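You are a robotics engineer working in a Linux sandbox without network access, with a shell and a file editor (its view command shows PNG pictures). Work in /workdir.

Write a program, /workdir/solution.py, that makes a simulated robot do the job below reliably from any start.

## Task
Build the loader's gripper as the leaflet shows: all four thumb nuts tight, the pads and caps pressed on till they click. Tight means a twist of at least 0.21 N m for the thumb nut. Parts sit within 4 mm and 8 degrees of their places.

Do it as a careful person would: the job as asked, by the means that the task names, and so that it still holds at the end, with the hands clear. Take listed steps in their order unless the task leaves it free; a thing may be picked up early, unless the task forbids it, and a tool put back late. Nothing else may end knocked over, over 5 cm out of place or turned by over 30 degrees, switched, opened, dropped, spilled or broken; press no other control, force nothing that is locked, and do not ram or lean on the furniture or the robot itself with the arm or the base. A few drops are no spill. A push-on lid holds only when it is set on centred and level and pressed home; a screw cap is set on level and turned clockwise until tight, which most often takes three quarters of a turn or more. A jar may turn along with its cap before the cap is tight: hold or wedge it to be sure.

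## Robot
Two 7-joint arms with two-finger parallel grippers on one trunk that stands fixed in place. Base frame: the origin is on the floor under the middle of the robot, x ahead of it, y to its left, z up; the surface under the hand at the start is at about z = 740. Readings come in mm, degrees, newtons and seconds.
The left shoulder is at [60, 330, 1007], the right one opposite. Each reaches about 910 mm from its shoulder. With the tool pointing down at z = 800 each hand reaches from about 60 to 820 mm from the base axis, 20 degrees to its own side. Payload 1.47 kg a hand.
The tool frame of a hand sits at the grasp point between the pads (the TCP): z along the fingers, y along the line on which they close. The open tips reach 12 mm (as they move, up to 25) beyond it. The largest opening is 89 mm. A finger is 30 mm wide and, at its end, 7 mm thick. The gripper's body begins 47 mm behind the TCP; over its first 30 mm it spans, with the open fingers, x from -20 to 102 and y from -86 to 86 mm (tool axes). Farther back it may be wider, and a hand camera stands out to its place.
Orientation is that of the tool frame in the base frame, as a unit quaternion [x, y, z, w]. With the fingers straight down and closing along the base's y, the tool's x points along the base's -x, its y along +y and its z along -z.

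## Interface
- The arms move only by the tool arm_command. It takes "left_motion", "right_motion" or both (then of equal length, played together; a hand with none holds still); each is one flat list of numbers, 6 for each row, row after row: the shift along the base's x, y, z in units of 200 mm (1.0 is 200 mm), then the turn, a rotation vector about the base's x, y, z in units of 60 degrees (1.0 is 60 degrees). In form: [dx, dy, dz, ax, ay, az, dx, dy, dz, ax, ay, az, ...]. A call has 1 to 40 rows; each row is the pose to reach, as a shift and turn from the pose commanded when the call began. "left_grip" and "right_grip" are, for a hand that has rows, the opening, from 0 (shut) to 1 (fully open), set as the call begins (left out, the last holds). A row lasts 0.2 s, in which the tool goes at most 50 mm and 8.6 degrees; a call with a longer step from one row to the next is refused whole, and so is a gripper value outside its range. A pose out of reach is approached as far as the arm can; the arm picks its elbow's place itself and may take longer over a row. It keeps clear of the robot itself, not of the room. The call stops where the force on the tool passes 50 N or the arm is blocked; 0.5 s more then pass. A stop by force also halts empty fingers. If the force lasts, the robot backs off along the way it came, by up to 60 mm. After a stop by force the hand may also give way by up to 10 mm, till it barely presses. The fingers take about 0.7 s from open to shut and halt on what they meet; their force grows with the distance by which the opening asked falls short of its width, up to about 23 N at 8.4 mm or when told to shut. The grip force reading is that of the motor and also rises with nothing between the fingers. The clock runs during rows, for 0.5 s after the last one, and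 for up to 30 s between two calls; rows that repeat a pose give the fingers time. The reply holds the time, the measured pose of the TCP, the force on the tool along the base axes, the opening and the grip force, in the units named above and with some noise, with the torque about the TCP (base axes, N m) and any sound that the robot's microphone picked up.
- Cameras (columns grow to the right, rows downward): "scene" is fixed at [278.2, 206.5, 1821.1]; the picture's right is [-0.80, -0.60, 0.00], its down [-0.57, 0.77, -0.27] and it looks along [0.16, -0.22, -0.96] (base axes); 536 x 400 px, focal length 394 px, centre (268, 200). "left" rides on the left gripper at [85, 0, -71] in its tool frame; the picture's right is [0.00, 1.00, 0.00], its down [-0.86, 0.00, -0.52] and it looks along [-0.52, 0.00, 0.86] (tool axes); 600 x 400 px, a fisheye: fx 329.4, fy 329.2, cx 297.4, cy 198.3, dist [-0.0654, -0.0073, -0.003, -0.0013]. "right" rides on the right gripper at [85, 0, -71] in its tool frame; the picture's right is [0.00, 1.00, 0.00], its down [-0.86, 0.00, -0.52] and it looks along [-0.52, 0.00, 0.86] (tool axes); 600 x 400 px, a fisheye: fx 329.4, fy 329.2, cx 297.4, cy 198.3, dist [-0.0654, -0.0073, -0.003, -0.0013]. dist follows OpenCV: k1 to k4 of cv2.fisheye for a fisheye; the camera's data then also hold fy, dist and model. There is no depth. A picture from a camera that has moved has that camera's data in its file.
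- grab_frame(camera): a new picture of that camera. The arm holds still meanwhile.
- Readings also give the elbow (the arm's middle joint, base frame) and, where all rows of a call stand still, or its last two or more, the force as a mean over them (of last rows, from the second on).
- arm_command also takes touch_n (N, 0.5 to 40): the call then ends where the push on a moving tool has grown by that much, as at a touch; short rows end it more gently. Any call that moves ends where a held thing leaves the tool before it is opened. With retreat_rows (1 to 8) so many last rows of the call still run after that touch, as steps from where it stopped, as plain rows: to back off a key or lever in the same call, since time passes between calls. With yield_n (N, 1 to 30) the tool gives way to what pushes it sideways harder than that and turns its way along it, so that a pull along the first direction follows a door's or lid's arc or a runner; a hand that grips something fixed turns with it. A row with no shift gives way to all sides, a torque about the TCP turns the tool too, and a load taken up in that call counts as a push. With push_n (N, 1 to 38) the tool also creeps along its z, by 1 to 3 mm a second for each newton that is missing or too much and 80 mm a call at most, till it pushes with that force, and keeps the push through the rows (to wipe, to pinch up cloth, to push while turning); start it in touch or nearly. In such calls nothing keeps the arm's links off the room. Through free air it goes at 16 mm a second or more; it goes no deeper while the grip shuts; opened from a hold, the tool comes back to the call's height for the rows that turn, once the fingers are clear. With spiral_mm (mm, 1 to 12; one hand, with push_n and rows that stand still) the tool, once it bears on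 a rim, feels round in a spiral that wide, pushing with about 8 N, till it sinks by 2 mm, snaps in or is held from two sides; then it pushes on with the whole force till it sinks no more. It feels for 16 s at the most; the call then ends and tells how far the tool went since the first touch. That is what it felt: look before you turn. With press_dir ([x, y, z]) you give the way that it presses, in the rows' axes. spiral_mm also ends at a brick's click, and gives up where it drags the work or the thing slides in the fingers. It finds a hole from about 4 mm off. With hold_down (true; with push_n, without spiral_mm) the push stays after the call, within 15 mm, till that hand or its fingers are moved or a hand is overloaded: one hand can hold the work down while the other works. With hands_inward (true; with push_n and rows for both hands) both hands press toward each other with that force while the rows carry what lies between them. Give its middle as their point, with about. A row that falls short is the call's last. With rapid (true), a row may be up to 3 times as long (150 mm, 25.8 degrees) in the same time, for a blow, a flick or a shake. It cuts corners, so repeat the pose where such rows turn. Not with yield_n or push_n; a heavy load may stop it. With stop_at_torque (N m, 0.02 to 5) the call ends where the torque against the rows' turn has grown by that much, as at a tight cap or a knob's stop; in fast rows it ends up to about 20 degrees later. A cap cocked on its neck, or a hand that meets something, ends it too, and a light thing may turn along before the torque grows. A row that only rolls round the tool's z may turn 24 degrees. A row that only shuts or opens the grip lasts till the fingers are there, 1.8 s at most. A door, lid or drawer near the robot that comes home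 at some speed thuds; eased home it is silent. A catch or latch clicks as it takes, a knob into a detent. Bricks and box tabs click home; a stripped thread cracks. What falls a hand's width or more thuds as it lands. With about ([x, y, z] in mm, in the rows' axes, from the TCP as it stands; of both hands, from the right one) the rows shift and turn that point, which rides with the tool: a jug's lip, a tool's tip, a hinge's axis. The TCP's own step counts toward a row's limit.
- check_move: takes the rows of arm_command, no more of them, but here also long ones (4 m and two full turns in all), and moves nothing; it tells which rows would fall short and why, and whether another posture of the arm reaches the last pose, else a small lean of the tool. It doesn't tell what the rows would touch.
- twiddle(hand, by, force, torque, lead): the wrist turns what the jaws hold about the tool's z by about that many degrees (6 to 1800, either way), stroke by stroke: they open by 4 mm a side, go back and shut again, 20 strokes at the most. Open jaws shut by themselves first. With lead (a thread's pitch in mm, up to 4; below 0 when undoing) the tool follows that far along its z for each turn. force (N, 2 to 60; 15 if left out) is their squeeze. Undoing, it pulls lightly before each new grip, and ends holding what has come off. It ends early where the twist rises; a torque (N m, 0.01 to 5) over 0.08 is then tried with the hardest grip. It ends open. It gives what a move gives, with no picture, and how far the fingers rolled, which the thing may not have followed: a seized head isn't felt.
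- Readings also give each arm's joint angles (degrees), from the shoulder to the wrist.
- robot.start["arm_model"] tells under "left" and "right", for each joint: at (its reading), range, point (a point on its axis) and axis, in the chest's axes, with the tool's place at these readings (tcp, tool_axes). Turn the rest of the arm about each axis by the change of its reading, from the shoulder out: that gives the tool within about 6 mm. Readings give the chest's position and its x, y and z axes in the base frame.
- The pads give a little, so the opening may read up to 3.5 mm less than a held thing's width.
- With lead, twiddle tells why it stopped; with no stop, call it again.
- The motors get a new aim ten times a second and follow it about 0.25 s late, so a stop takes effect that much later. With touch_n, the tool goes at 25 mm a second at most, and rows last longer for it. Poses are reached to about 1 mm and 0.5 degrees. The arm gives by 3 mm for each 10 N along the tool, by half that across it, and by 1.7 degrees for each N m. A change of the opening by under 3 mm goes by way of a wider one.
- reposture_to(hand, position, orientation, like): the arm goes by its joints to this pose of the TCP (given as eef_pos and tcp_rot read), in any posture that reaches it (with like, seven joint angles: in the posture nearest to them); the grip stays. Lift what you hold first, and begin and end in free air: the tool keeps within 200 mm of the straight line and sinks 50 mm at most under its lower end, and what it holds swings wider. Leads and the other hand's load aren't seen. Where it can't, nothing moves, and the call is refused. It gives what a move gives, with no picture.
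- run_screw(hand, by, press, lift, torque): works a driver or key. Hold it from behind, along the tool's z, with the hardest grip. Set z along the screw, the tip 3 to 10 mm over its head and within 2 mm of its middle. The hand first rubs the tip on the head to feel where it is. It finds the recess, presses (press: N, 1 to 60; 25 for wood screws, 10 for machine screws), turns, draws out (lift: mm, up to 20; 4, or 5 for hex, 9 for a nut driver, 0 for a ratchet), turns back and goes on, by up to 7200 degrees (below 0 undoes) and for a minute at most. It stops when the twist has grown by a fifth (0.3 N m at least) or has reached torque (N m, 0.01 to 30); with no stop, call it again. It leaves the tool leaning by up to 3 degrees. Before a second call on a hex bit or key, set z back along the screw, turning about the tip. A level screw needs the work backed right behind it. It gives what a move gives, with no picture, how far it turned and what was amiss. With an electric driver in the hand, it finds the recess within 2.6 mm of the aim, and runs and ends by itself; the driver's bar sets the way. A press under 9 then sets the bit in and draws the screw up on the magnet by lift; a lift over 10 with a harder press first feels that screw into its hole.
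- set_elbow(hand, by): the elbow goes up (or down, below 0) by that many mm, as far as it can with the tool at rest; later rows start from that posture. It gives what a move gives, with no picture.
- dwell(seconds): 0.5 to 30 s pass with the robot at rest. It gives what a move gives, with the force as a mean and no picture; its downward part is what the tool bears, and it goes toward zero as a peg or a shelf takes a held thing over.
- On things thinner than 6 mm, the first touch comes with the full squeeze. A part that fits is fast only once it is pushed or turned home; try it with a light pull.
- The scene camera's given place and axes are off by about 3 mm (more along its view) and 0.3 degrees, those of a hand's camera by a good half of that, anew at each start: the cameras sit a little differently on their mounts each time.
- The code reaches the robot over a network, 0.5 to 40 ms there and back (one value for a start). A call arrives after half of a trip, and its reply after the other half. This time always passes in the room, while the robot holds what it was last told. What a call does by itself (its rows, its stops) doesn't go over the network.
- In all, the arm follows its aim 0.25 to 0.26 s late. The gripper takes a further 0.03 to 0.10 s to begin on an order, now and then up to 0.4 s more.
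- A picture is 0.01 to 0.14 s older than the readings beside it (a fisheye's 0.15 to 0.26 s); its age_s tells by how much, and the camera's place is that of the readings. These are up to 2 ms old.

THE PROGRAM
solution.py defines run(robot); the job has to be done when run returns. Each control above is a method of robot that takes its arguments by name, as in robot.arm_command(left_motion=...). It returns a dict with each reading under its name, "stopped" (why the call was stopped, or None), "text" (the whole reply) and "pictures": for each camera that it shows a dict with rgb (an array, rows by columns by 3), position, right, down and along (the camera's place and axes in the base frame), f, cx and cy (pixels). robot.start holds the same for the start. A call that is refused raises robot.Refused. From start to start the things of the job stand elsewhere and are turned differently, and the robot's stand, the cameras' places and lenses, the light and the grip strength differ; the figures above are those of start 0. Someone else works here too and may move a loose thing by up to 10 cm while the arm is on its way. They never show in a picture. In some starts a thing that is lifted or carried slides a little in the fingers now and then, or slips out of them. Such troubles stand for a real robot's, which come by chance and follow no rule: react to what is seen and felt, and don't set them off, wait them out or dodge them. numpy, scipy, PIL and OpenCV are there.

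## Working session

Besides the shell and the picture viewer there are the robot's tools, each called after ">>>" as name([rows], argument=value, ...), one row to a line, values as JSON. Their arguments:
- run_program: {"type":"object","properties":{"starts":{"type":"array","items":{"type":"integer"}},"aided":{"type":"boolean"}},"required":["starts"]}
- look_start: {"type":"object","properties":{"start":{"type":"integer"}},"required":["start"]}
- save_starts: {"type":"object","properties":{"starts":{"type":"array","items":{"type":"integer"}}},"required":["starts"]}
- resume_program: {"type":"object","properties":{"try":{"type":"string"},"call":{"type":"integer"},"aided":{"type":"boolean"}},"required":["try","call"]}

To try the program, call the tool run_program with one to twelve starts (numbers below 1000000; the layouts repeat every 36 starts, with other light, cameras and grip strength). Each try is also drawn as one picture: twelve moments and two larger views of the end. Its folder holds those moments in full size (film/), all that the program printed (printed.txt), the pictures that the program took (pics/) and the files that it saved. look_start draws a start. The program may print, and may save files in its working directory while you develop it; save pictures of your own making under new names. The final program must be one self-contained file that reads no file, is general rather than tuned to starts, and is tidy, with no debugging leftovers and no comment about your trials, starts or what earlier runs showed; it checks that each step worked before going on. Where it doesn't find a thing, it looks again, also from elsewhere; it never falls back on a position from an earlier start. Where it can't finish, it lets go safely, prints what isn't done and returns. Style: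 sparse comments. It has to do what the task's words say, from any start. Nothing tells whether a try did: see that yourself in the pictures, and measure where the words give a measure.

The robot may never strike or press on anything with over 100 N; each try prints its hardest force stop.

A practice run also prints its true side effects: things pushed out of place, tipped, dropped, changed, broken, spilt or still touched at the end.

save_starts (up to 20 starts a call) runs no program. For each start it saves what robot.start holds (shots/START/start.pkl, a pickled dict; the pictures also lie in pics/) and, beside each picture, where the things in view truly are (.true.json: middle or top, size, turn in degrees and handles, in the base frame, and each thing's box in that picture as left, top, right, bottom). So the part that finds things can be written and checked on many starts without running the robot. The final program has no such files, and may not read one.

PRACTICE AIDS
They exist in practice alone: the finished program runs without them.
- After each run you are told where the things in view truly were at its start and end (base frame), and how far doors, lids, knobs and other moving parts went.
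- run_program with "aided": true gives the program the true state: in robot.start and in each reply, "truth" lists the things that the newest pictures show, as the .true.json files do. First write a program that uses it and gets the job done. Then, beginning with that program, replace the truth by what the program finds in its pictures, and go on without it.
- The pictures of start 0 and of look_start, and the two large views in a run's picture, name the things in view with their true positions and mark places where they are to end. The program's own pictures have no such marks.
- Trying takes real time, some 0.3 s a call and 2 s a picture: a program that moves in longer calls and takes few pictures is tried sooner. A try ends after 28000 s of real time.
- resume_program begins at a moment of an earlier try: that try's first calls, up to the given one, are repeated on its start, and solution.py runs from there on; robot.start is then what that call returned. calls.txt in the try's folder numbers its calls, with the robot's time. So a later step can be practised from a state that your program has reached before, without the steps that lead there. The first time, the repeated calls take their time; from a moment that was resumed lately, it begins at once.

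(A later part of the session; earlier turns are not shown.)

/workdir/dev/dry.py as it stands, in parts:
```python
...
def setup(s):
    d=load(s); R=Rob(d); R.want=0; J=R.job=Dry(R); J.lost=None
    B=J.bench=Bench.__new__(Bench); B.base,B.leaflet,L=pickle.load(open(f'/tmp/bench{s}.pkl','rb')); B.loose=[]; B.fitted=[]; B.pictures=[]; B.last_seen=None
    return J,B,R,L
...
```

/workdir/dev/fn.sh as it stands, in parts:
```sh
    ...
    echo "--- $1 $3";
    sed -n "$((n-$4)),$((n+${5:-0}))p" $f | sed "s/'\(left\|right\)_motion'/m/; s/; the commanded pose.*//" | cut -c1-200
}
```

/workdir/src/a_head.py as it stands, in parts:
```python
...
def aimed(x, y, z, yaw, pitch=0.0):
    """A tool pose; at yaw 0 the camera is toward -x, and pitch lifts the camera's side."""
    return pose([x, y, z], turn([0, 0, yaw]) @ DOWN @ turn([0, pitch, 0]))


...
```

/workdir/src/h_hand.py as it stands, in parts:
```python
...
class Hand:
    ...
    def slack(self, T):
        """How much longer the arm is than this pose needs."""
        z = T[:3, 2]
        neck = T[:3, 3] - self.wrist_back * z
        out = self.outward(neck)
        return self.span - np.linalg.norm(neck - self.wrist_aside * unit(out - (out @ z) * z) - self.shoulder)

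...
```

```bash
cd /workdir; python3 - <<'E'
import glob,re,collections,numpy as np
H=collections.defaultdict(list); N=collections.defaultdict(list); O=collections.defaultdict(list)
for f in glob.glob('runs/01[68]_*/log.txt'):
    k=None
    for l in open(f):
        if l.startswith('pre '): k=l[4:l.index('[')].strip()
        if l.startswith('hold'): H[k].append(float(l.split()[-1]))
        if l.startswith('new '): N[l[4:l.index('[')].strip()].append(float(l.split()[-2]))
        if l.startswith('over '): a=eval(l[l.index('['):]); O[l[5:l.index('[')].strip()].append(a[0]-a[1])
for k in H: print(k,'hold',sorted(H[k])[:6],np.median(H[k]),'| new',sorted(N[k])[:5],np.median(N[k]),'| over',sorted(O[k])[:6])
E
grep -h "^SEAT jaw" runs/01[68]_*/log.txt | awk '{printf "%s ",$4}'; echo;  grep -h "^SEAT port" runs/01[68]_*/log.txt | awk '{printf "%s ",$4}'; echo; for k in thumb flanged finger toggle spacer cover air slide; do echo -n "$k: "; grep -h "^SEAT $k" runs/01[68]_*/log.txt | awk '{printf "%s ",$4}'; echo; done
```

```text
slide rail hold [0.71, 0.73, 0.75, 0.75, 0.76, 0.8] 0.82 | new [0.78, 0.8, 0.8, 0.84, 0.84] 0.875 | over []
air cylinder hold [0.6, 0.64, 0.64, 0.64, 0.65, 0.66] 0.675 | new [0.65, 0.67, 0.7, 0.71, 0.73] 0.78 | over []
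thumb nut hold [0.44, 0.59, 0.63, 0.64, 0.64, 0.68] 0.8 | new [0.58, 0.65, 0.67, 0.67, 0.69] 0.91 | over [46, 52, 54, 61, 61, 64]
flanged bush hold [0.5, 0.51, 0.51, 0.52, 0.52, 0.52] 0.61 | new [0.63, 0.63, 0.63, 0.64, 0.64] 0.73 | over [21, 21, 27, 31, 32, 33]
finger lever hold [0.75, 0.81, 0.81, 0.81, 0.82, 0.82] 0.87 | new [0.66, 0.71, 0.73, 0.73, 0.74] 0.84 | over []
toggle link hold [0.68, 0.7, 0.71, 0.74, 0.76, 0.76] 0.86 | new [0.6, 0.61, 0.75, 0.76, 0.78] 0.85 | over []
spacer sleeve hold [0.56, 0.61, 0.68, 0.7, 0.72, 0.72] 0.77 | new [0.65, 0.75, 0.75, 0.77, 0.77] 0.86 | over []
cover plate hold [0.58, 0.61, 0.66, 0.67, 0.77, 0.82] 0.875 | new [0.65, 0.66, 0.71, 0.73, 0.8] 0.94 | over []
port cap hold [0.6, 0.61, 0.61, 0.62, 0.63, 0.64] 0.78 | new [0.62, 0.65, 0.66, 0.66, 0.66] 0.74 | over [-1, 19, 20, 20, 24, 24]
jaw pad hold [0.41, 0.62, 0.64, 0.68, 0.68, 0.69] 0.76 | new [0.63, 0.64, 0.67, 0.68, 0.68] 0.88 | over [5, 8, 8, 9, 9, 9]
0.01 0.84 -0.26 10.35 0.35 0.21 10.98 0.18 0.1 -0.12 0.92 0.11 0.92 1.46 11.49 11.59 0.72 11.43 11.53 10.59 -0.21 0.33 11.35 11.25 -0.1 1.27 -0.06 0.16 1.07 0.94 11.96 12.06 11.5 9.9 0.6 
1.22 1.4 1.16 0.82 1.47 1.51 1.06 0.81 1.5 1.17 0.84 1.01 0.86 0.59 0.62 1.22 1.0 1.42 1.19 1.18 0.88 0.86 
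thumb: 7.05 7.87 8.22 7.36 7.94 8.45 8.36 7.39 7.37 8.3 7.92 7.6 8.02 8.39 8.42 8.06 7.69 8.28 9.3 7.71 7.84 8.28 8.49 6.79 7.81 8.53 8.35 7.46 8.01 0.4 7.23 7.85 0.5 8.11 8.03 7.59 7.58 8.59 8.0 8.03 8.33 8.1 11.0 8.14 8.31 8.36 7.33 7.99 8.37 8.36 7.04 7.54 3.91 8.36 8.1 
flanged: 0.52 -0.24 -0.42 61.14 -0.36 -0.29 -0.14 0.12 -0.07 -0.24 -0.62 47.62 -0.68 0.05 0.48 -0.22 0.19 -0.27 48.56 48.56 -0.35 -0.21 -0.27 0.01 -0.36 -0.2 -0.03 0.03 -0.09 -0.42 -0.38 61.23 -0.07 
finger: 0.63 -0.13 10.7 9.67 -0.1 -0.24 -0.15 8.8 8.8 1.04 0.01 0.34 0.31 0.3 -0.26 10.95 10.95 -0.07 0.14 -0.23 10.86 10.7 0.02 0.69 8.58 -0.01 9.52 -0.25 -0.21 10.06 -0.37 10.42 0.45 -0.3 0.36 0.3 10.27 10.17 -0.53 11.02 10.98 -0.07 -0.34 9.89 9.89 -0.69 
toggle: 0.36 0.54 0.07 0.39 0.11 0.16 0.55 0.25 4.16 -0.07 0.3 0.43 0.03 0.27 -0.17 0.75 0.02 0.28 0.58 -0.56 -0.32 0.45 -0.11 0.48 0.42 -0.07 -0.17 
spacer: 0.92 0.78 0.82 1.0 0.85 26.94 0.94 0.8 0.79 0.66 0.72 0.8 0.84 0.79 1.05 0.75 0.94 1.02 0.38 0.87 0.77 0.55 0.78 0.97 0.8 26.21 0.61 27.16 0.86 
cover: 0.44 3.97 1.02 0.57 0.75 0.79 0.77 0.64 0.65 0.49 0.87 0.81 1.03 
air: -0.02 -0.12 0.02 0.06 -0.22 -0.3 -0.25 -0.12 -0.01 0.14 -0.56 -0.01 -0.19 -0.31 
slide: 0.45 0.23 0.33 0.1 -0.22 -0.37 0.39 0.73 9.93 7.72 -1.44 -0.22 -0.2 0.42 0.07 0.09 
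```

```bash
cd /workdir; ls -lt dev | head -8; cat dev/t2.py | head -50; awk '/^choose jaw/{c++} c>=1' runs/018_start9/log.txt | sed "s/'\(left\|right\)_motion'/m/; s/; the commanded pose.*//" | cut -c1-210 | sed -n '1,40p'
```

```text
total 132
-rw-r--r-- 1 agent agent  750 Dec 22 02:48 t.py
-rw-r--r-- 1 agent agent  697 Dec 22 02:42 x1.py
-rw-r--r-- 1 agent agent  247 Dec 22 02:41 fn.sh
-rwxr-xr-x 1 agent agent  915 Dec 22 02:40 digest.sh
-rw-r--r-- 1 agent agent  882 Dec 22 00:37 inject.py
-rw-r--r-- 1 agent agent  213 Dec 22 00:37 edit.py
-rw-r--r-- 1 agent agent 4027 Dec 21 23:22 dry.py
from dry import *
J,B,R,L=setup(8)
for hand in sorted(J.hands,key=lambda h:h.side*h.aim[1,3]): J.round_fixture(hand)
B.loose=[Part(*x) for x in L]
o=Job.route
def route(s,hand,goal):
    try: return o(s,hand,goal)
    except Trouble:
        print(hand.name,hand.aim[:3,3].round(),hand.angles().round(),'goal',goal[:3,3].round(),heading(-goal[:3,0]),s.posture(hand,hand.leaned(goal),1),s.elbow_room(hand,hand.angles()),hand.load)
        pickle.dump((hand.name,hand.angles(),goal),open('/tmp/r.pkl','wb'))
        raise SystemExit
Job.route=route
J.build()
choose jaw pad [546.11, -215.19, 740.0] right True 0.28 40 tilt 0.0
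  #593 t=2019.4 r arm_ {'right_grip': 0.45, m: ([0.0, 0.0, 0.0, 0.0, 0.0, 0.0], 1)} -> [300.1, -329.7, 1059.6] F [-0.2, -0.4, 0.0] M [0.02, -0.01, -0.01] w 39.9 j3/7 [0.0, 0.0]  
  #594 t=2022.5 l repo {} -> [299.2, 330.6, 1059.3] F [-0.1, -0.3, 0.5] M [-0.02, 0.01, -0.02] w 88.6 j3/7 [-0.1, -0.1]  
  #595 t=2025.8 r repo {} -> [546.4, -214.5, 828.3] F [0.2, -0.2, 0.1] M [0.0, 0.0, 0.03] w 39.9 j3/7 [1.0, 118.8]  
  #596 look right [546.68, -214.6, 827.89]
pre jaw pad [546.8, -214.44, 740.0] [0.68, 0.75, 0.0] 0.0
over jaw pad [14, 6]
  #597 t=2027.8 r arm_ {m: ([0.7, 0.7, -16.0, -0.0, 0.0, -0.0], 1)} -> [547.2, -214.3, 812.4] F [0.5, -0.2, 0.0] M [0.03, 0.03, 0.01] w 39.9 j3/7 [1.0, 118.8]  
  #598 t=2030.1 r arm_ {'touch_n': 4, m: ([0.0, 0.0, -42.0, 0.0, -0.0, -0.0], 9)} -> [547.2, -213.9, 769.8] F [0.5, 0.4, -0.6] M [0.03, 0.0, -0.04] w 39.9 j3/7 [0.7, 118.8]  
  #599 t=2031.2 r arm_ {'right_grip': 0.0, m: ([0.0, 0.0, 0.0, 0.0, 0.0, 0.0], 1)} -> [546.9, -214.0, 769.7] F [-0.6, 0.7, -0.1] M [-0.05, -0.01, -0.01] w 23.7 j3/7 [0.7, 118.8]  
  #600 look right [547.58, -214.03, 769.56]
hold [0.06, 0.38, 29.56] [0.0, 0.0, 30.22] [-0.03, -0.03, 0.04] 0.69
  #601 t=2033.9 r arm_ {m: ([0.0, 0.0, 21.3, 0.0, 0.0, 0.0], 2)} -> [546.5, -214.0, 791.9] F [-0.1, 0.1, 0.0] M [0.03, -0.02, -0.02] w 23.7 j3/7 [0.6, 118.7]  
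  #602 t=2035.6 r arm_ {m: ([101.7, 89.7, 57.5, -0.0, -0.0, 10.0], 6)} -> [648.7, -124.5, 850.0] F [0.2, 0.0, 0.5] M [0.02, 0.03, -0.01] w 23.7 j3/7 [2.9, 115.5]  
  #603 t=2040.0 r arm_ {'touch_n': 8, m: ([0.0, 0.0, -26.5, -0.0, 0.0, 0.0], 19)} -> [649.0, -124.0, 824.5] F [0.4, -0.7, 2.7] M [-0.01, 0.0, -0.01] w 23.7 j3/7 [2.7, 115.5]  
SEAT jaw pad 0.94
  #604 t=2041.7 r arm_ {'touch_n': 12, m: ([-0.0, -0.0, -3.5, 0.0, 0.0, 0.0], 6)} -> [649.5, -124.0, 823.3] F [-2.6, -1.4, 6.6] M [0.02, 0.18, 0.06] w 23.7 j3/7 [2.7, 115.4]  {'heard': 'snap'}
PRESS -0.26 True
  #605 t=2043.2 r arm_ {m: ([0.0, 0.0, 4.5, -0.0, -0.0, 0.0], 5)} -> [648.6, -124.0, 823.6] F [-0.4, 0.5, 0.1] M [0.02, 0.0, -0.03] w 23.7 j3/7 [2.7, 115.5]  
  #606 t=2044.1 r arm_ {'right_grip': 0.36, m: ([0.0, 0.0, 0.0, 0.0, 0.0, 0.0], 1)} -> [648.5, -124.1, 823.4] F [-0.1, -0.1, 0.1] M [0.0, 0.03, 0.0] w 31.9 j3/7 [2.7, 115.5]  
  #607 t=2045.2 r arm_ {m: ([-0.0, 0.0, 40.0, 0.0, 0.0, 0.0], 3)} -> [648.5, -123.8, 863.1] F [-0.4, 0.9, -0.1] M [-0.01, 0.0, 0.0] w 31.9 j3/7 [2.6, 115.4]  
  #608 t=2046.4 r arm_ {'right_grip': 1.0, m: ([0.0, 0.0, 0.0, 0.0, 0.0, 0.0], 1)} -> [648.3, -124.9, 863.2] F [-0.1, 0.4, -0.2] M [0.01, -0.01, 0.01] w 88.7 j3/7 [2.5, 115.3]  
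  #609 t=2049.1 r repo {} -> [602.0, -20.5, 904.6] F [-0.5, -0.8, -0.1] M [-0.05, 0.02, 0.03] w 88.7 j3/7 [-1.7, 147.4]  
  #610 look right [602.74, -20.6, 904.37]
  #611 t=2051.9 r repo {} -> [664.2, -9.4, 904.7] F [-0.5, -0.8, 0.4] M [0.0, -0.05, 0.0] w 88.7 j3/7 [0.1, 79.6]  
  #612 look right [665.12, -9.75, 904.42]
  #613 t=2055.3 r repo {} -> [664.4, 67.9, 904.5] F [-0.5, 0.8, -0.8] M [0.01, -0.01, -0.01] w 88.7 j3/7 [0.8, -12.8]  
  #614 look right [665.2, 68.0, 904.3]
  #615 t=2058.6 r repo {} -> [586.1, 68.2, 905.1] F [-0.4, 0.3, 0.4] M [0.01, 0.01, -0.02] w 88.7 j3/7 [0.9, -103.7]  
  #616 look right [587.24, 68.12, 904.82]
lever [0.13, 36.27] -4.86 0.89
lever [-0.36, -35.31] 4.53 0.79
seated jaw pad [0.8, 0.1, 0.55] [149.58, 23.6] 99.97 0.83 223
== 616 jaw pad real 4288.43 cpu 554.12
choose jaw pad [486.5, -206.17, 740.0] right True 0.31 40 tilt 0.0
  #617 t=2071.7 r arm_ {'right_grip': 0.45, m: ([0.0, 0.0, 0.0, 0.0, 0.0, 0.0], 1)} -> [586.4, 68.2, 905.3] F [-0.2, 0.8, 0.6] M [-0.03, 0.01, 0.01] w 39.8 j3/7 [1.0, -104.1]  
  #618 t=2077.0 r repo {} -> [485.9, -206.2, 847.9] F [0.3, -0.1, -0.8] M [-0.02, 0.02, 0.01] w 39.8 j3/7 [-3.4, 105.7]  
  #619 t=2077.9 r arm_ {m: ([0.0, 0.0, -20.0, -0.0, 0.0, 0.0], 2)} -> [486.7, -205.9, 828.5] F [-0.1, 0.3, 0.3] M [0.0, -0.01, -0.02] w 39.8 j3/7 [-3.3, 105.5]  
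  #620 look right [487.2, -205.89, 828.15]
pre jaw pad [486.87, -206.17, 740.0] [0.37, -0.01, 0.0] 0.0
```

```bash
cd /workdir; for s in 18 19 9; do grep -n "^base" runs/018_start$s/log.txt | tail -1; grep -B7 "didn't come tight" runs/018_start$s/log.txt | sed "s/'\(left\|right\)_motion'/m/; s/; the commanded pose.*//" | cut -c1-420; done; grep -h "twid" runs/01[68]_*/log.txt | sed 's/.*j3.7//' | cut -c1-200 | sed 's/^ *\[[^]]*\]//' | sed 's/[0-9.-]\+/N/g' | sort | uniq -c | sort -rn | head
```

```text
23:base [674.98, -25.23, 740.0] -90.03
  #141 t=482.2 r arm_ {'touch_n': 8, m: ([0.3, 0.2, -22.2, -0.6, 0.8, -0.0], 14)} -> [634.8, 108.9, 838.9] F [-0.2, 0.2, 7.0] M [-0.07, 0.2, 0.01] w 28.0 j3/7 [6.1, 113.9]  
SEAT thumb nut 8.01
  #142 t=544.8 r twid {'by': 1000, 'lead': 1.25, 'torque': 0.3} -> [634.6, 109.8, 838.7] F [0.2, -0.4, 0.0] M [0.01, -0.01, 0.02] w 41.7 j3/7 [-11.1, 175.5]  {'fingers rolled': 700.0, 'strokes': 7}
  #143 t=611.3 r twid {'by': 1000, 'lead': 1.25, 'torque': 0.3} -> [634.4, 110.1, 836.7] F [1.1, 1.2, 0.7] M [-0.01, -0.02, 0.01] w 41.7 j3/7 [13.6, -91.1]  {'fingers rolled': 697.0, 'strokes': 7}
  #144 t=672.2 r twid {'by': 1000, 'lead': 1.25, 'torque': 0.3} -> [635.5, 110.5, 835.9] F [0.1, 0.0, -0.7] M [-0.01, 0.01, -0.02] w 41.7 j3/7 [13.1, -115.9]  {'fingers rolled': 339.0, 'strokes': 10}
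  #145 t=735.2 r twid {'by': 1000, 'lead': 1.25, 'torque': 0.3} -> [634.0, 110.9, 834.8] F [-0.7, 0.5, -0.2] M [0.0, -0.02, -0.01] w 41.7 j3/7 [14.0, -127.4]  {'fingers rolled': 405.0, 'strokes': 10}
  #146 t=736.4 r arm_ {m: ([-0.1, -0.3, 40.0, 1.2, -1.6, 0.0], 3)} -> [635.2, 111.1, 874.1] F [-0.7, -1.1, 0.4] M [0.01, 0.01, 0.0] w 41.7 j3/7 [14.3, -126.9]  
TROUBLE the thumb nut didn't come tight
23:base [625.31, 25.16, 740.0] -89.94
  #180 t=648.2 r arm_ {'touch_n': 8, m: ([0.3, 0.3, -22.2, -0.7, 0.7, 0.0], 14)} -> [585.1, 159.5, 839.7] F [1.0, 0.1, -0.1] M [0.03, 0.0, 0.01] w 27.9 j3/7 [-1.3, 117.6] stopped in row 10 (right hand): TOUCH
SEAT thumb nut 7.85
  #181 t=715.1 r twid {'by': 1000, 'lead': 1.25, 'torque': 0.3} -> [585.2, 160.1, 836.3] F [-0.4, 0.6, 1.6] M [0.0, -0.02, 0.01] w 41.7 j3/7 [1.8, 39.0]  {'fingers rolled': 1000.0, 'strokes': 7}
  #182 t=776.4 r twid {'by': 1000, 'lead': 1.25, 'torque': 0.3} -> [583.3, 160.4, 835.4] F [0.5, -0.3, -0.3] M [0.01, -0.02, 0.02] w 41.7 j3/7 [-2.0, 55.5]  {'fingers rolled': 937.0, 'strokes': 7}
  #183 t=826.0 r twid {'by': 1000, 'lead': 1.25, 'torque': 0.3} -> [584.6, 160.7, 837.7] F [4.4, 3.8, -0.8] M [-0.03, 0.02, 0.04] w 27.9 j3/7 [-1.5, -103.3] the arm has no room for the strokes {'fingers rolled': 149.0, 'strokes': 8}
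  #184 t=827.7 r arm_ {'right_grip': 0.4, m: ([0.0, 0.0, 0.0, 0.0, 0.0, 0.0], 1)} -> [584.6, 160.7, 837.6] F [-0.1, -0.1, -0.5] M [-0.01, -0.01, -0.01] w 35.5 j3/7 [-1.4, -103.2]  
  #185 t=829.0 r arm_ {m: ([0.2, 0.3, 40.0, 1.7, -1.8, 0.0], 3)} -> [583.6, 159.9, 877.5] F [-0.4, -0.4, -0.1] M [0.02, 0.0, -0.03] w 35.5 j3/7 [-1.3, -103.2]  
TROUBLE the thumb nut didn't come tight
22:base [625.29, 24.86, 740.0] -89.98
  #148 t=497.4 r arm_ {m: ([0.0, 0.0, -8.8, -0.3, 0.4, 0.0], 1)} -> [583.6, 159.1, 856.0] F [-0.2, -0.4, 0.7] M [0.02, -0.02, 0.01] w 27.5 j3/7 [10.2, 30.8]  
  #149 t=500.9 r arm_ {'touch_n': 8, m: ([0.3, 0.3, -22.2, -0.3, 0.4, 0.0], 14)} -> [583.8, 159.7, 839.6] F [1.2, -1.0, 0.9] M [-0.05, -0.02, -0.01] w 27.5 j3/7 [9.9, 30.9] stopped in row 14 (right hand): TOUCH
SEAT thumb nut 7.54
  #150 t=561.6 r twid {'by': 1000, 'lead': 1.25, 'torque': 0.3} -> [585.4, 159.5, 836.1] F [-0.3, -0.6, -0.3] M [0.01, 0.0, -0.02] w 41.1 j3/7 [-6.7, 104.4]  {'fingers rolled': 977.0, 'strokes': 7}
  #151 t=590.3 r twid {'by': 1000, 'lead': 1.25, 'torque': 0.3} -> [584.3, 159.3, 835.3] F [0.2, -0.7, 0.1] M [-0.07, 0.0, 0.01] w 27.6 j3/7 [-61.3, 175.6] the arm has no room for the strokes {'fingers rolled': 100.0, 'strokes': 5}
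  #152 t=591.2 r arm_ {'right_grip': 0.4, m: ([0.0, 0.0, 0.0, 0.0, 0.0, 0.0], 1)} -> [584.2, 159.3, 835.2] F [0.6, 0.3, -0.8] M [0.03, -0.05, 0.0] w 35.5 j3/7 [-61.3, 175.6]  
  #153 t=592.5 r arm_ {m: ([0.1, -0.1, 40.0, 1.0, -1.1, -0.0], 3)} -> [583.9, 159.5, 875.9] F [-0.1, 0.7, 0.5] M [-0.01, -0.03, 0.01] w 35.5 j3/7 [-61.4, 175.7]  
TROUBLE the thumb nut didn't come tight
    106   {'fingers rolled': N, 'strokes': N}
     52  the twist at the wrist rose to the torque asked for {'fingers rolled': N, 'strokes': N}
      2  the arm has no room for the strokes {'fingers rolled': N, 'strokes': N}
```

```bash
cd /workdir; awk '/INJECT toggle/{f=1} f' runs/018_start18/log.txt | grep -A12 "^choose" | grep -v "look\|repo" | sed "s/'\(left\|right\)_motion'/m/; s/; the commanded pose.*//" | cut -c1-200 | sed -n '30,44p'; awk '/INJECT toggle/{f=1} f' runs/018_start18/log.txt | grep -A9 "^clearing" | grep -v "look\|repo" | sed "s/'\(left\|right\)_motion'/m/; s/; the commanded pose.*//" | cut -c1-200 | sed -n '30,44p'
```

```text
  #500 t=1701.9 l arm_ {m: ([7.2, -29.1, 0.4, 39.4, 24.7, -34.7], 9)} -> [598.5, 316.5, 808.8] F [0.1, 0.0, -0.4] M [0.0, 0.01, -0.01] w 11.8 j3/7 [-6.2, 32.7]  
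  #501 t=1702.6 l arm_ {m: ([0.0, -0.0, -8.7, 0.0, 0.0, 0.0], 1)} -> [598.9, 316.2, 801.2] F [0.0, 0.2, 0.1] M [-0.01, 0.0, 0.0] w 11.8 j3/7 [-6.2, 33.1]  
--
choose toggle link [600.9, 333.53, 748.35] left False 7.66 28.29 tilt 0.0
  #525 t=1777.3 l arm_ {'left_grip': 0.32, m: ([0.0, 0.0, 0.0, 0.0, 0.0, 0.0], 1)} -> [636.6, -59.5, 905.0] F [0.2, -0.3, 0.2] M [-0.02, -0.01, 0.02] w 28.5 j3/7 [1.8, -104.9]  
pre toggle link [601.01, 333.36, 748.35] [0.11, -0.17, 0.0] -165.16
  #528 t=1782.6 l arm_ {m: ([0.1, -0.1, -16.0, -0.0, 0.0, 0.3], 1)} -> [608.6, 341.8, 816.3] F [0.2, 0.8, -0.4] M [-0.03, 0.01, -0.03] w 28.5 j3/7 [-0.2, 13.7]  
  #529 t=1784.9 l arm_ {'touch_n': 4, m: ([0.0, 0.0, -42.0, -0.0, -0.0, 0.0], 9)} -> [607.8, 341.0, 775.3] F [-0.3, 0.3, -0.1] M [-0.01, -0.03, -0.01] w 28.5 j3/7 [-0.2, 13.7]  
  #530 t=1786.1 l arm_ {'left_grip': 0.0, m: ([0.0, 0.0, 0.0, 0.0, 0.0, 0.0], 1)} -> [608.8, 340.9, 775.3] F [-0.2, 0.9, 0.4] M [-0.03, 0.0, -0.01] w 12.1 j3/7 [-0.2, 13.7]  
clearing [605.6, 330.52, 750.81] 45.86 tool 45.86
  #531 t=1790.1 l arm_ {m: ([0.0, 0.0, 35.8, 0.0, 0.0, 0.0], 2)} -> [608.0, 341.4, 810.6] F [-0.7, -0.9, 0.2] M [0.01, 0.01, -0.04] w 12.1 j3/7 [-0.3, 13.7]  
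  #533 t=1794.3 l arm_ {m: ([1.2, -24.5, -0.1, 46.2, 11.9, -54.1], 11)} -> [611.2, 316.5, 811.0] F [-0.3, -0.3, -0.2] M [0.01, -0.01, -0.01] w 12.1 j3/7 [-8.7, 53.1]  
  #534 t=1795.1 l arm_ {m: ([0.0, -0.0, -8.4, 0.0, -0.0, 0.0], 1)} -> [610.5, 315.8, 802.8] F [0.5, -0.3, -1.0] M [0.02, 0.04, 0.04] w 12.1 j3/7 [-8.8, 53.9]  
--
choose toggle link [607.77, 349.79, 748.42] left False 7.55 28.17 tilt 0.0
--
clearing [605.6, 330.52, 750.81] 45.86 tool 45.86
  #531 t=1790.1 l arm_ {m: ([0.0, 0.0, 35.8, 0.0, 0.0, 0.0], 2)} -> [608.0, 341.4, 810.6] F [-0.7, -0.9, 0.2] M [0.01, 0.01, -0.04] w 12.1 j3/7 [-0.3, 13.7]  
  #533 t=1794.3 l arm_ {m: ([1.2, -24.5, -0.1, 46.2, 11.9, -54.1], 11)} -> [611.2, 316.5, 811.0] F [-0.3, -0.3, -0.2] M [0.01, -0.01, -0.01] w 12.1 j3/7 [-8.7, 53.1]  
  #534 t=1795.1 l arm_ {m: ([0.0, -0.0, -8.4, 0.0, -0.0, 0.0], 1)} -> [610.5, 315.8, 802.8] F [0.5, -0.3, -1.0] M [0.02, 0.04, 0.04] w 12.1 j3/7 [-8.8, 53.9]  
  #535 t=1798.6 l arm_ {'touch_n': 2.5, m: ([0.0, 0.0, -44.0, 0.0, 0.0, 0.0], 20)} -> [611.0, 315.9, 774.8] F [-0.6, 0.7, 1.1] M [0.0, 0.03, 0.0] w 12.1 j3/7 [-9.1, 56.2] stopped in row 15 (left hand)
SET -0.12
  #536 t=1799.5 l arm_ {'left_grip': 0.27, m: ([0.0, 0.0, 0.0, 0.0, 0.0, 0.0], 1)} -> [611.0, 315.8, 774.8] F [0.3, -0.4, -0.1] M [0.0, -0.02, 0.03] w 24.5 j3/7 [-9.1, 56.2]  
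  #537 t=1800.6 l arm_ {m: ([2.8, -27.7, 28.7, 0.0, 0.0, 0.0], 3)} -> [612.6, 288.2, 802.9] F [0.2, 0.4, -0.5] M [0.0, -0.01, 0.01] w 24.5 j3/7 [-7.5, 54.1]  
hunt toggle link [array([605.17238226, 334.80268594, 754.99027225])]
--
clearing [601.25, 336.58, 750.83] 45.86 tool 45.86
  #564 t=1882.6 l arm_ {m: ([0.0, 0.0, 34.9, 0.0, 0.0, 0.0], 2)} -> [596.5, 343.9, 808.9] F [-0.7, 0.3, -1.0] M [0.0, 0.0, -0.02] w 12.5 j3/7 [-0.2, -5.4]  
  #565 t=1885.5 l arm_ {m: ([-11.0, -4.3, -0.5, -46.8, -11.7, 60.3], 12)} -> [586.6, 339.8, 809.0] F [0.1, 0.1, -0.6] M [0.02, 0.03, -0.03] w 12.5 j3/7 [16.8, -27.9]  
  #566 t=1886.3 l arm_ {m: ([0.0, 0.0, -7.0, -0.0, -0.0, -0.0], 1)} -> [586.3, 338.4, 801.1] F [0.9, -0.5, -0.4] M [-0.05, 0.03, -0.03] w 12.5 j3/7 [16.9, -29.7]  
```

```bash
cd /workdir/dev; cat > t.py <<'E'
from dry import *
J,B,R,L=setup(13)
for p in ([635,110,839],[585,160,839],[711,-25,877],[711,25,877],[711,75,877],[711,-75,877],[715,60,839],[635,60,839],[715,110,839]):
    print(p,[round(h.slack(aimed(*p,0)),1) for h in J.hands])
E
python3 t.py; cd ..; python3 - <<'E'
import glob,re,numpy as np
for f in sorted(glob.glob('runs/01[68]_*/log.txt')):
    cur=[]
    for l in open(f):
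        m=re.match(r'\s+#\d+ t=(\S+) (\w) twid .*-> \[(.*?)\].*rolled\': (\S+),',l)
        if m: cur.append((m[2],[float(x) for x in m[3].split(',')],float(m[4]),'twist' in l))
        elif cur:
            p=cur[0][1]; d=np.hypot(p[0]-60,p[1]-(330 if cur[0][0]=='l' else -330))
            if d>680 or not cur[-1][3]: print(f[5:16],cur[0][0],np.round(p),round(d),[c[2] for c in cur],cur[-1][3])
            cur=[]
E
```

```text
[635, 110, 839] [np.float64(103.5), np.float64(-4.2)]
[585, 160, 839] [np.float64(166.5), np.float64(1.7)]
[711, -25, 877] [np.float64(-26.8), np.float64(-4.8)]
[711, 25, 877] [np.float64(-4.6), np.float64(-27.0)]
[711, 75, 877] [np.float64(14.8), np.float64(-51.9)]
[711, -75, 877] [np.float64(-51.6), np.float64(14.6)]
[715, 60, 839] [np.float64(11.5), np.float64(-42.2)]
[635, 60, 839] [np.float64(84.1), np.float64(24.9)]
[715, 110, 839] [np.float64(28.9), np.float64(-68.8)]
016_start14 l [715. 110. 836.] 691 [1000.0, 960.0, 208.0] True
016_start14 r [635. 110. 836.] 724 [1000.0, 1000.0, 166.0] True
016_start14 r [710. -25. 874.] 718 [1000.0, 1000.0, 156.0] True
016_start2/ r [585. 110. 836.] 685 [950.0, 900.0, 311.0] True
018_start1/ r [615. 110. 836.] 708 [1000.0, 890.0, 285.0] True
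018_start10 r [616. 110. 836.] 709 [1000.0, 980.0, 184.0] True
018_start11 r [615. 110. 836.] 708 [1000.0, 940.0, 248.0] True
018_start14 l [715. 110. 836.] 691 [1000.0, 910.0, 41.0] True
018_start14 r [635. 108. 837.] 723 [1000.0, 1000.0, 162.0] True
018_start14 r [712. -25. 875.] 720 [1000.0, 990.0, 135.0] True
018_start18 l [715. 110. 836.] 691 [1000.0, 1000.0, 156.0] True
018_start18 r [635. 110. 839.] 724 [700.0, 697.0, 339.0, 405.0] False
018_start19 r [585. 160. 836.] 718 [1000.0, 937.0, 149.0] False
018_start19 r [661.  25. 876.] 698 [970.0, 900.0, 311.0] True
018_start3/ r [565. 160. 837.] 704 [1000.0, 1000.0, 163.0] True
018_start5/ r [666.  59. 839.] 720 [1000.0, 1000.0, 155.0] True
018_start6/ r [586. 160. 837.] 719 [1000.0, 1000.0, 155.0] True
018_start6/ r [661.  25. 875.] 698 [1000.0, 980.0, 208.0] True
018_start9/ r [585. 160. 836.] 718 [977.0, 100.0] False
018_start9/ r [661.  25. 876.] 698 [1000.0, 900.0, 260.0] True
```

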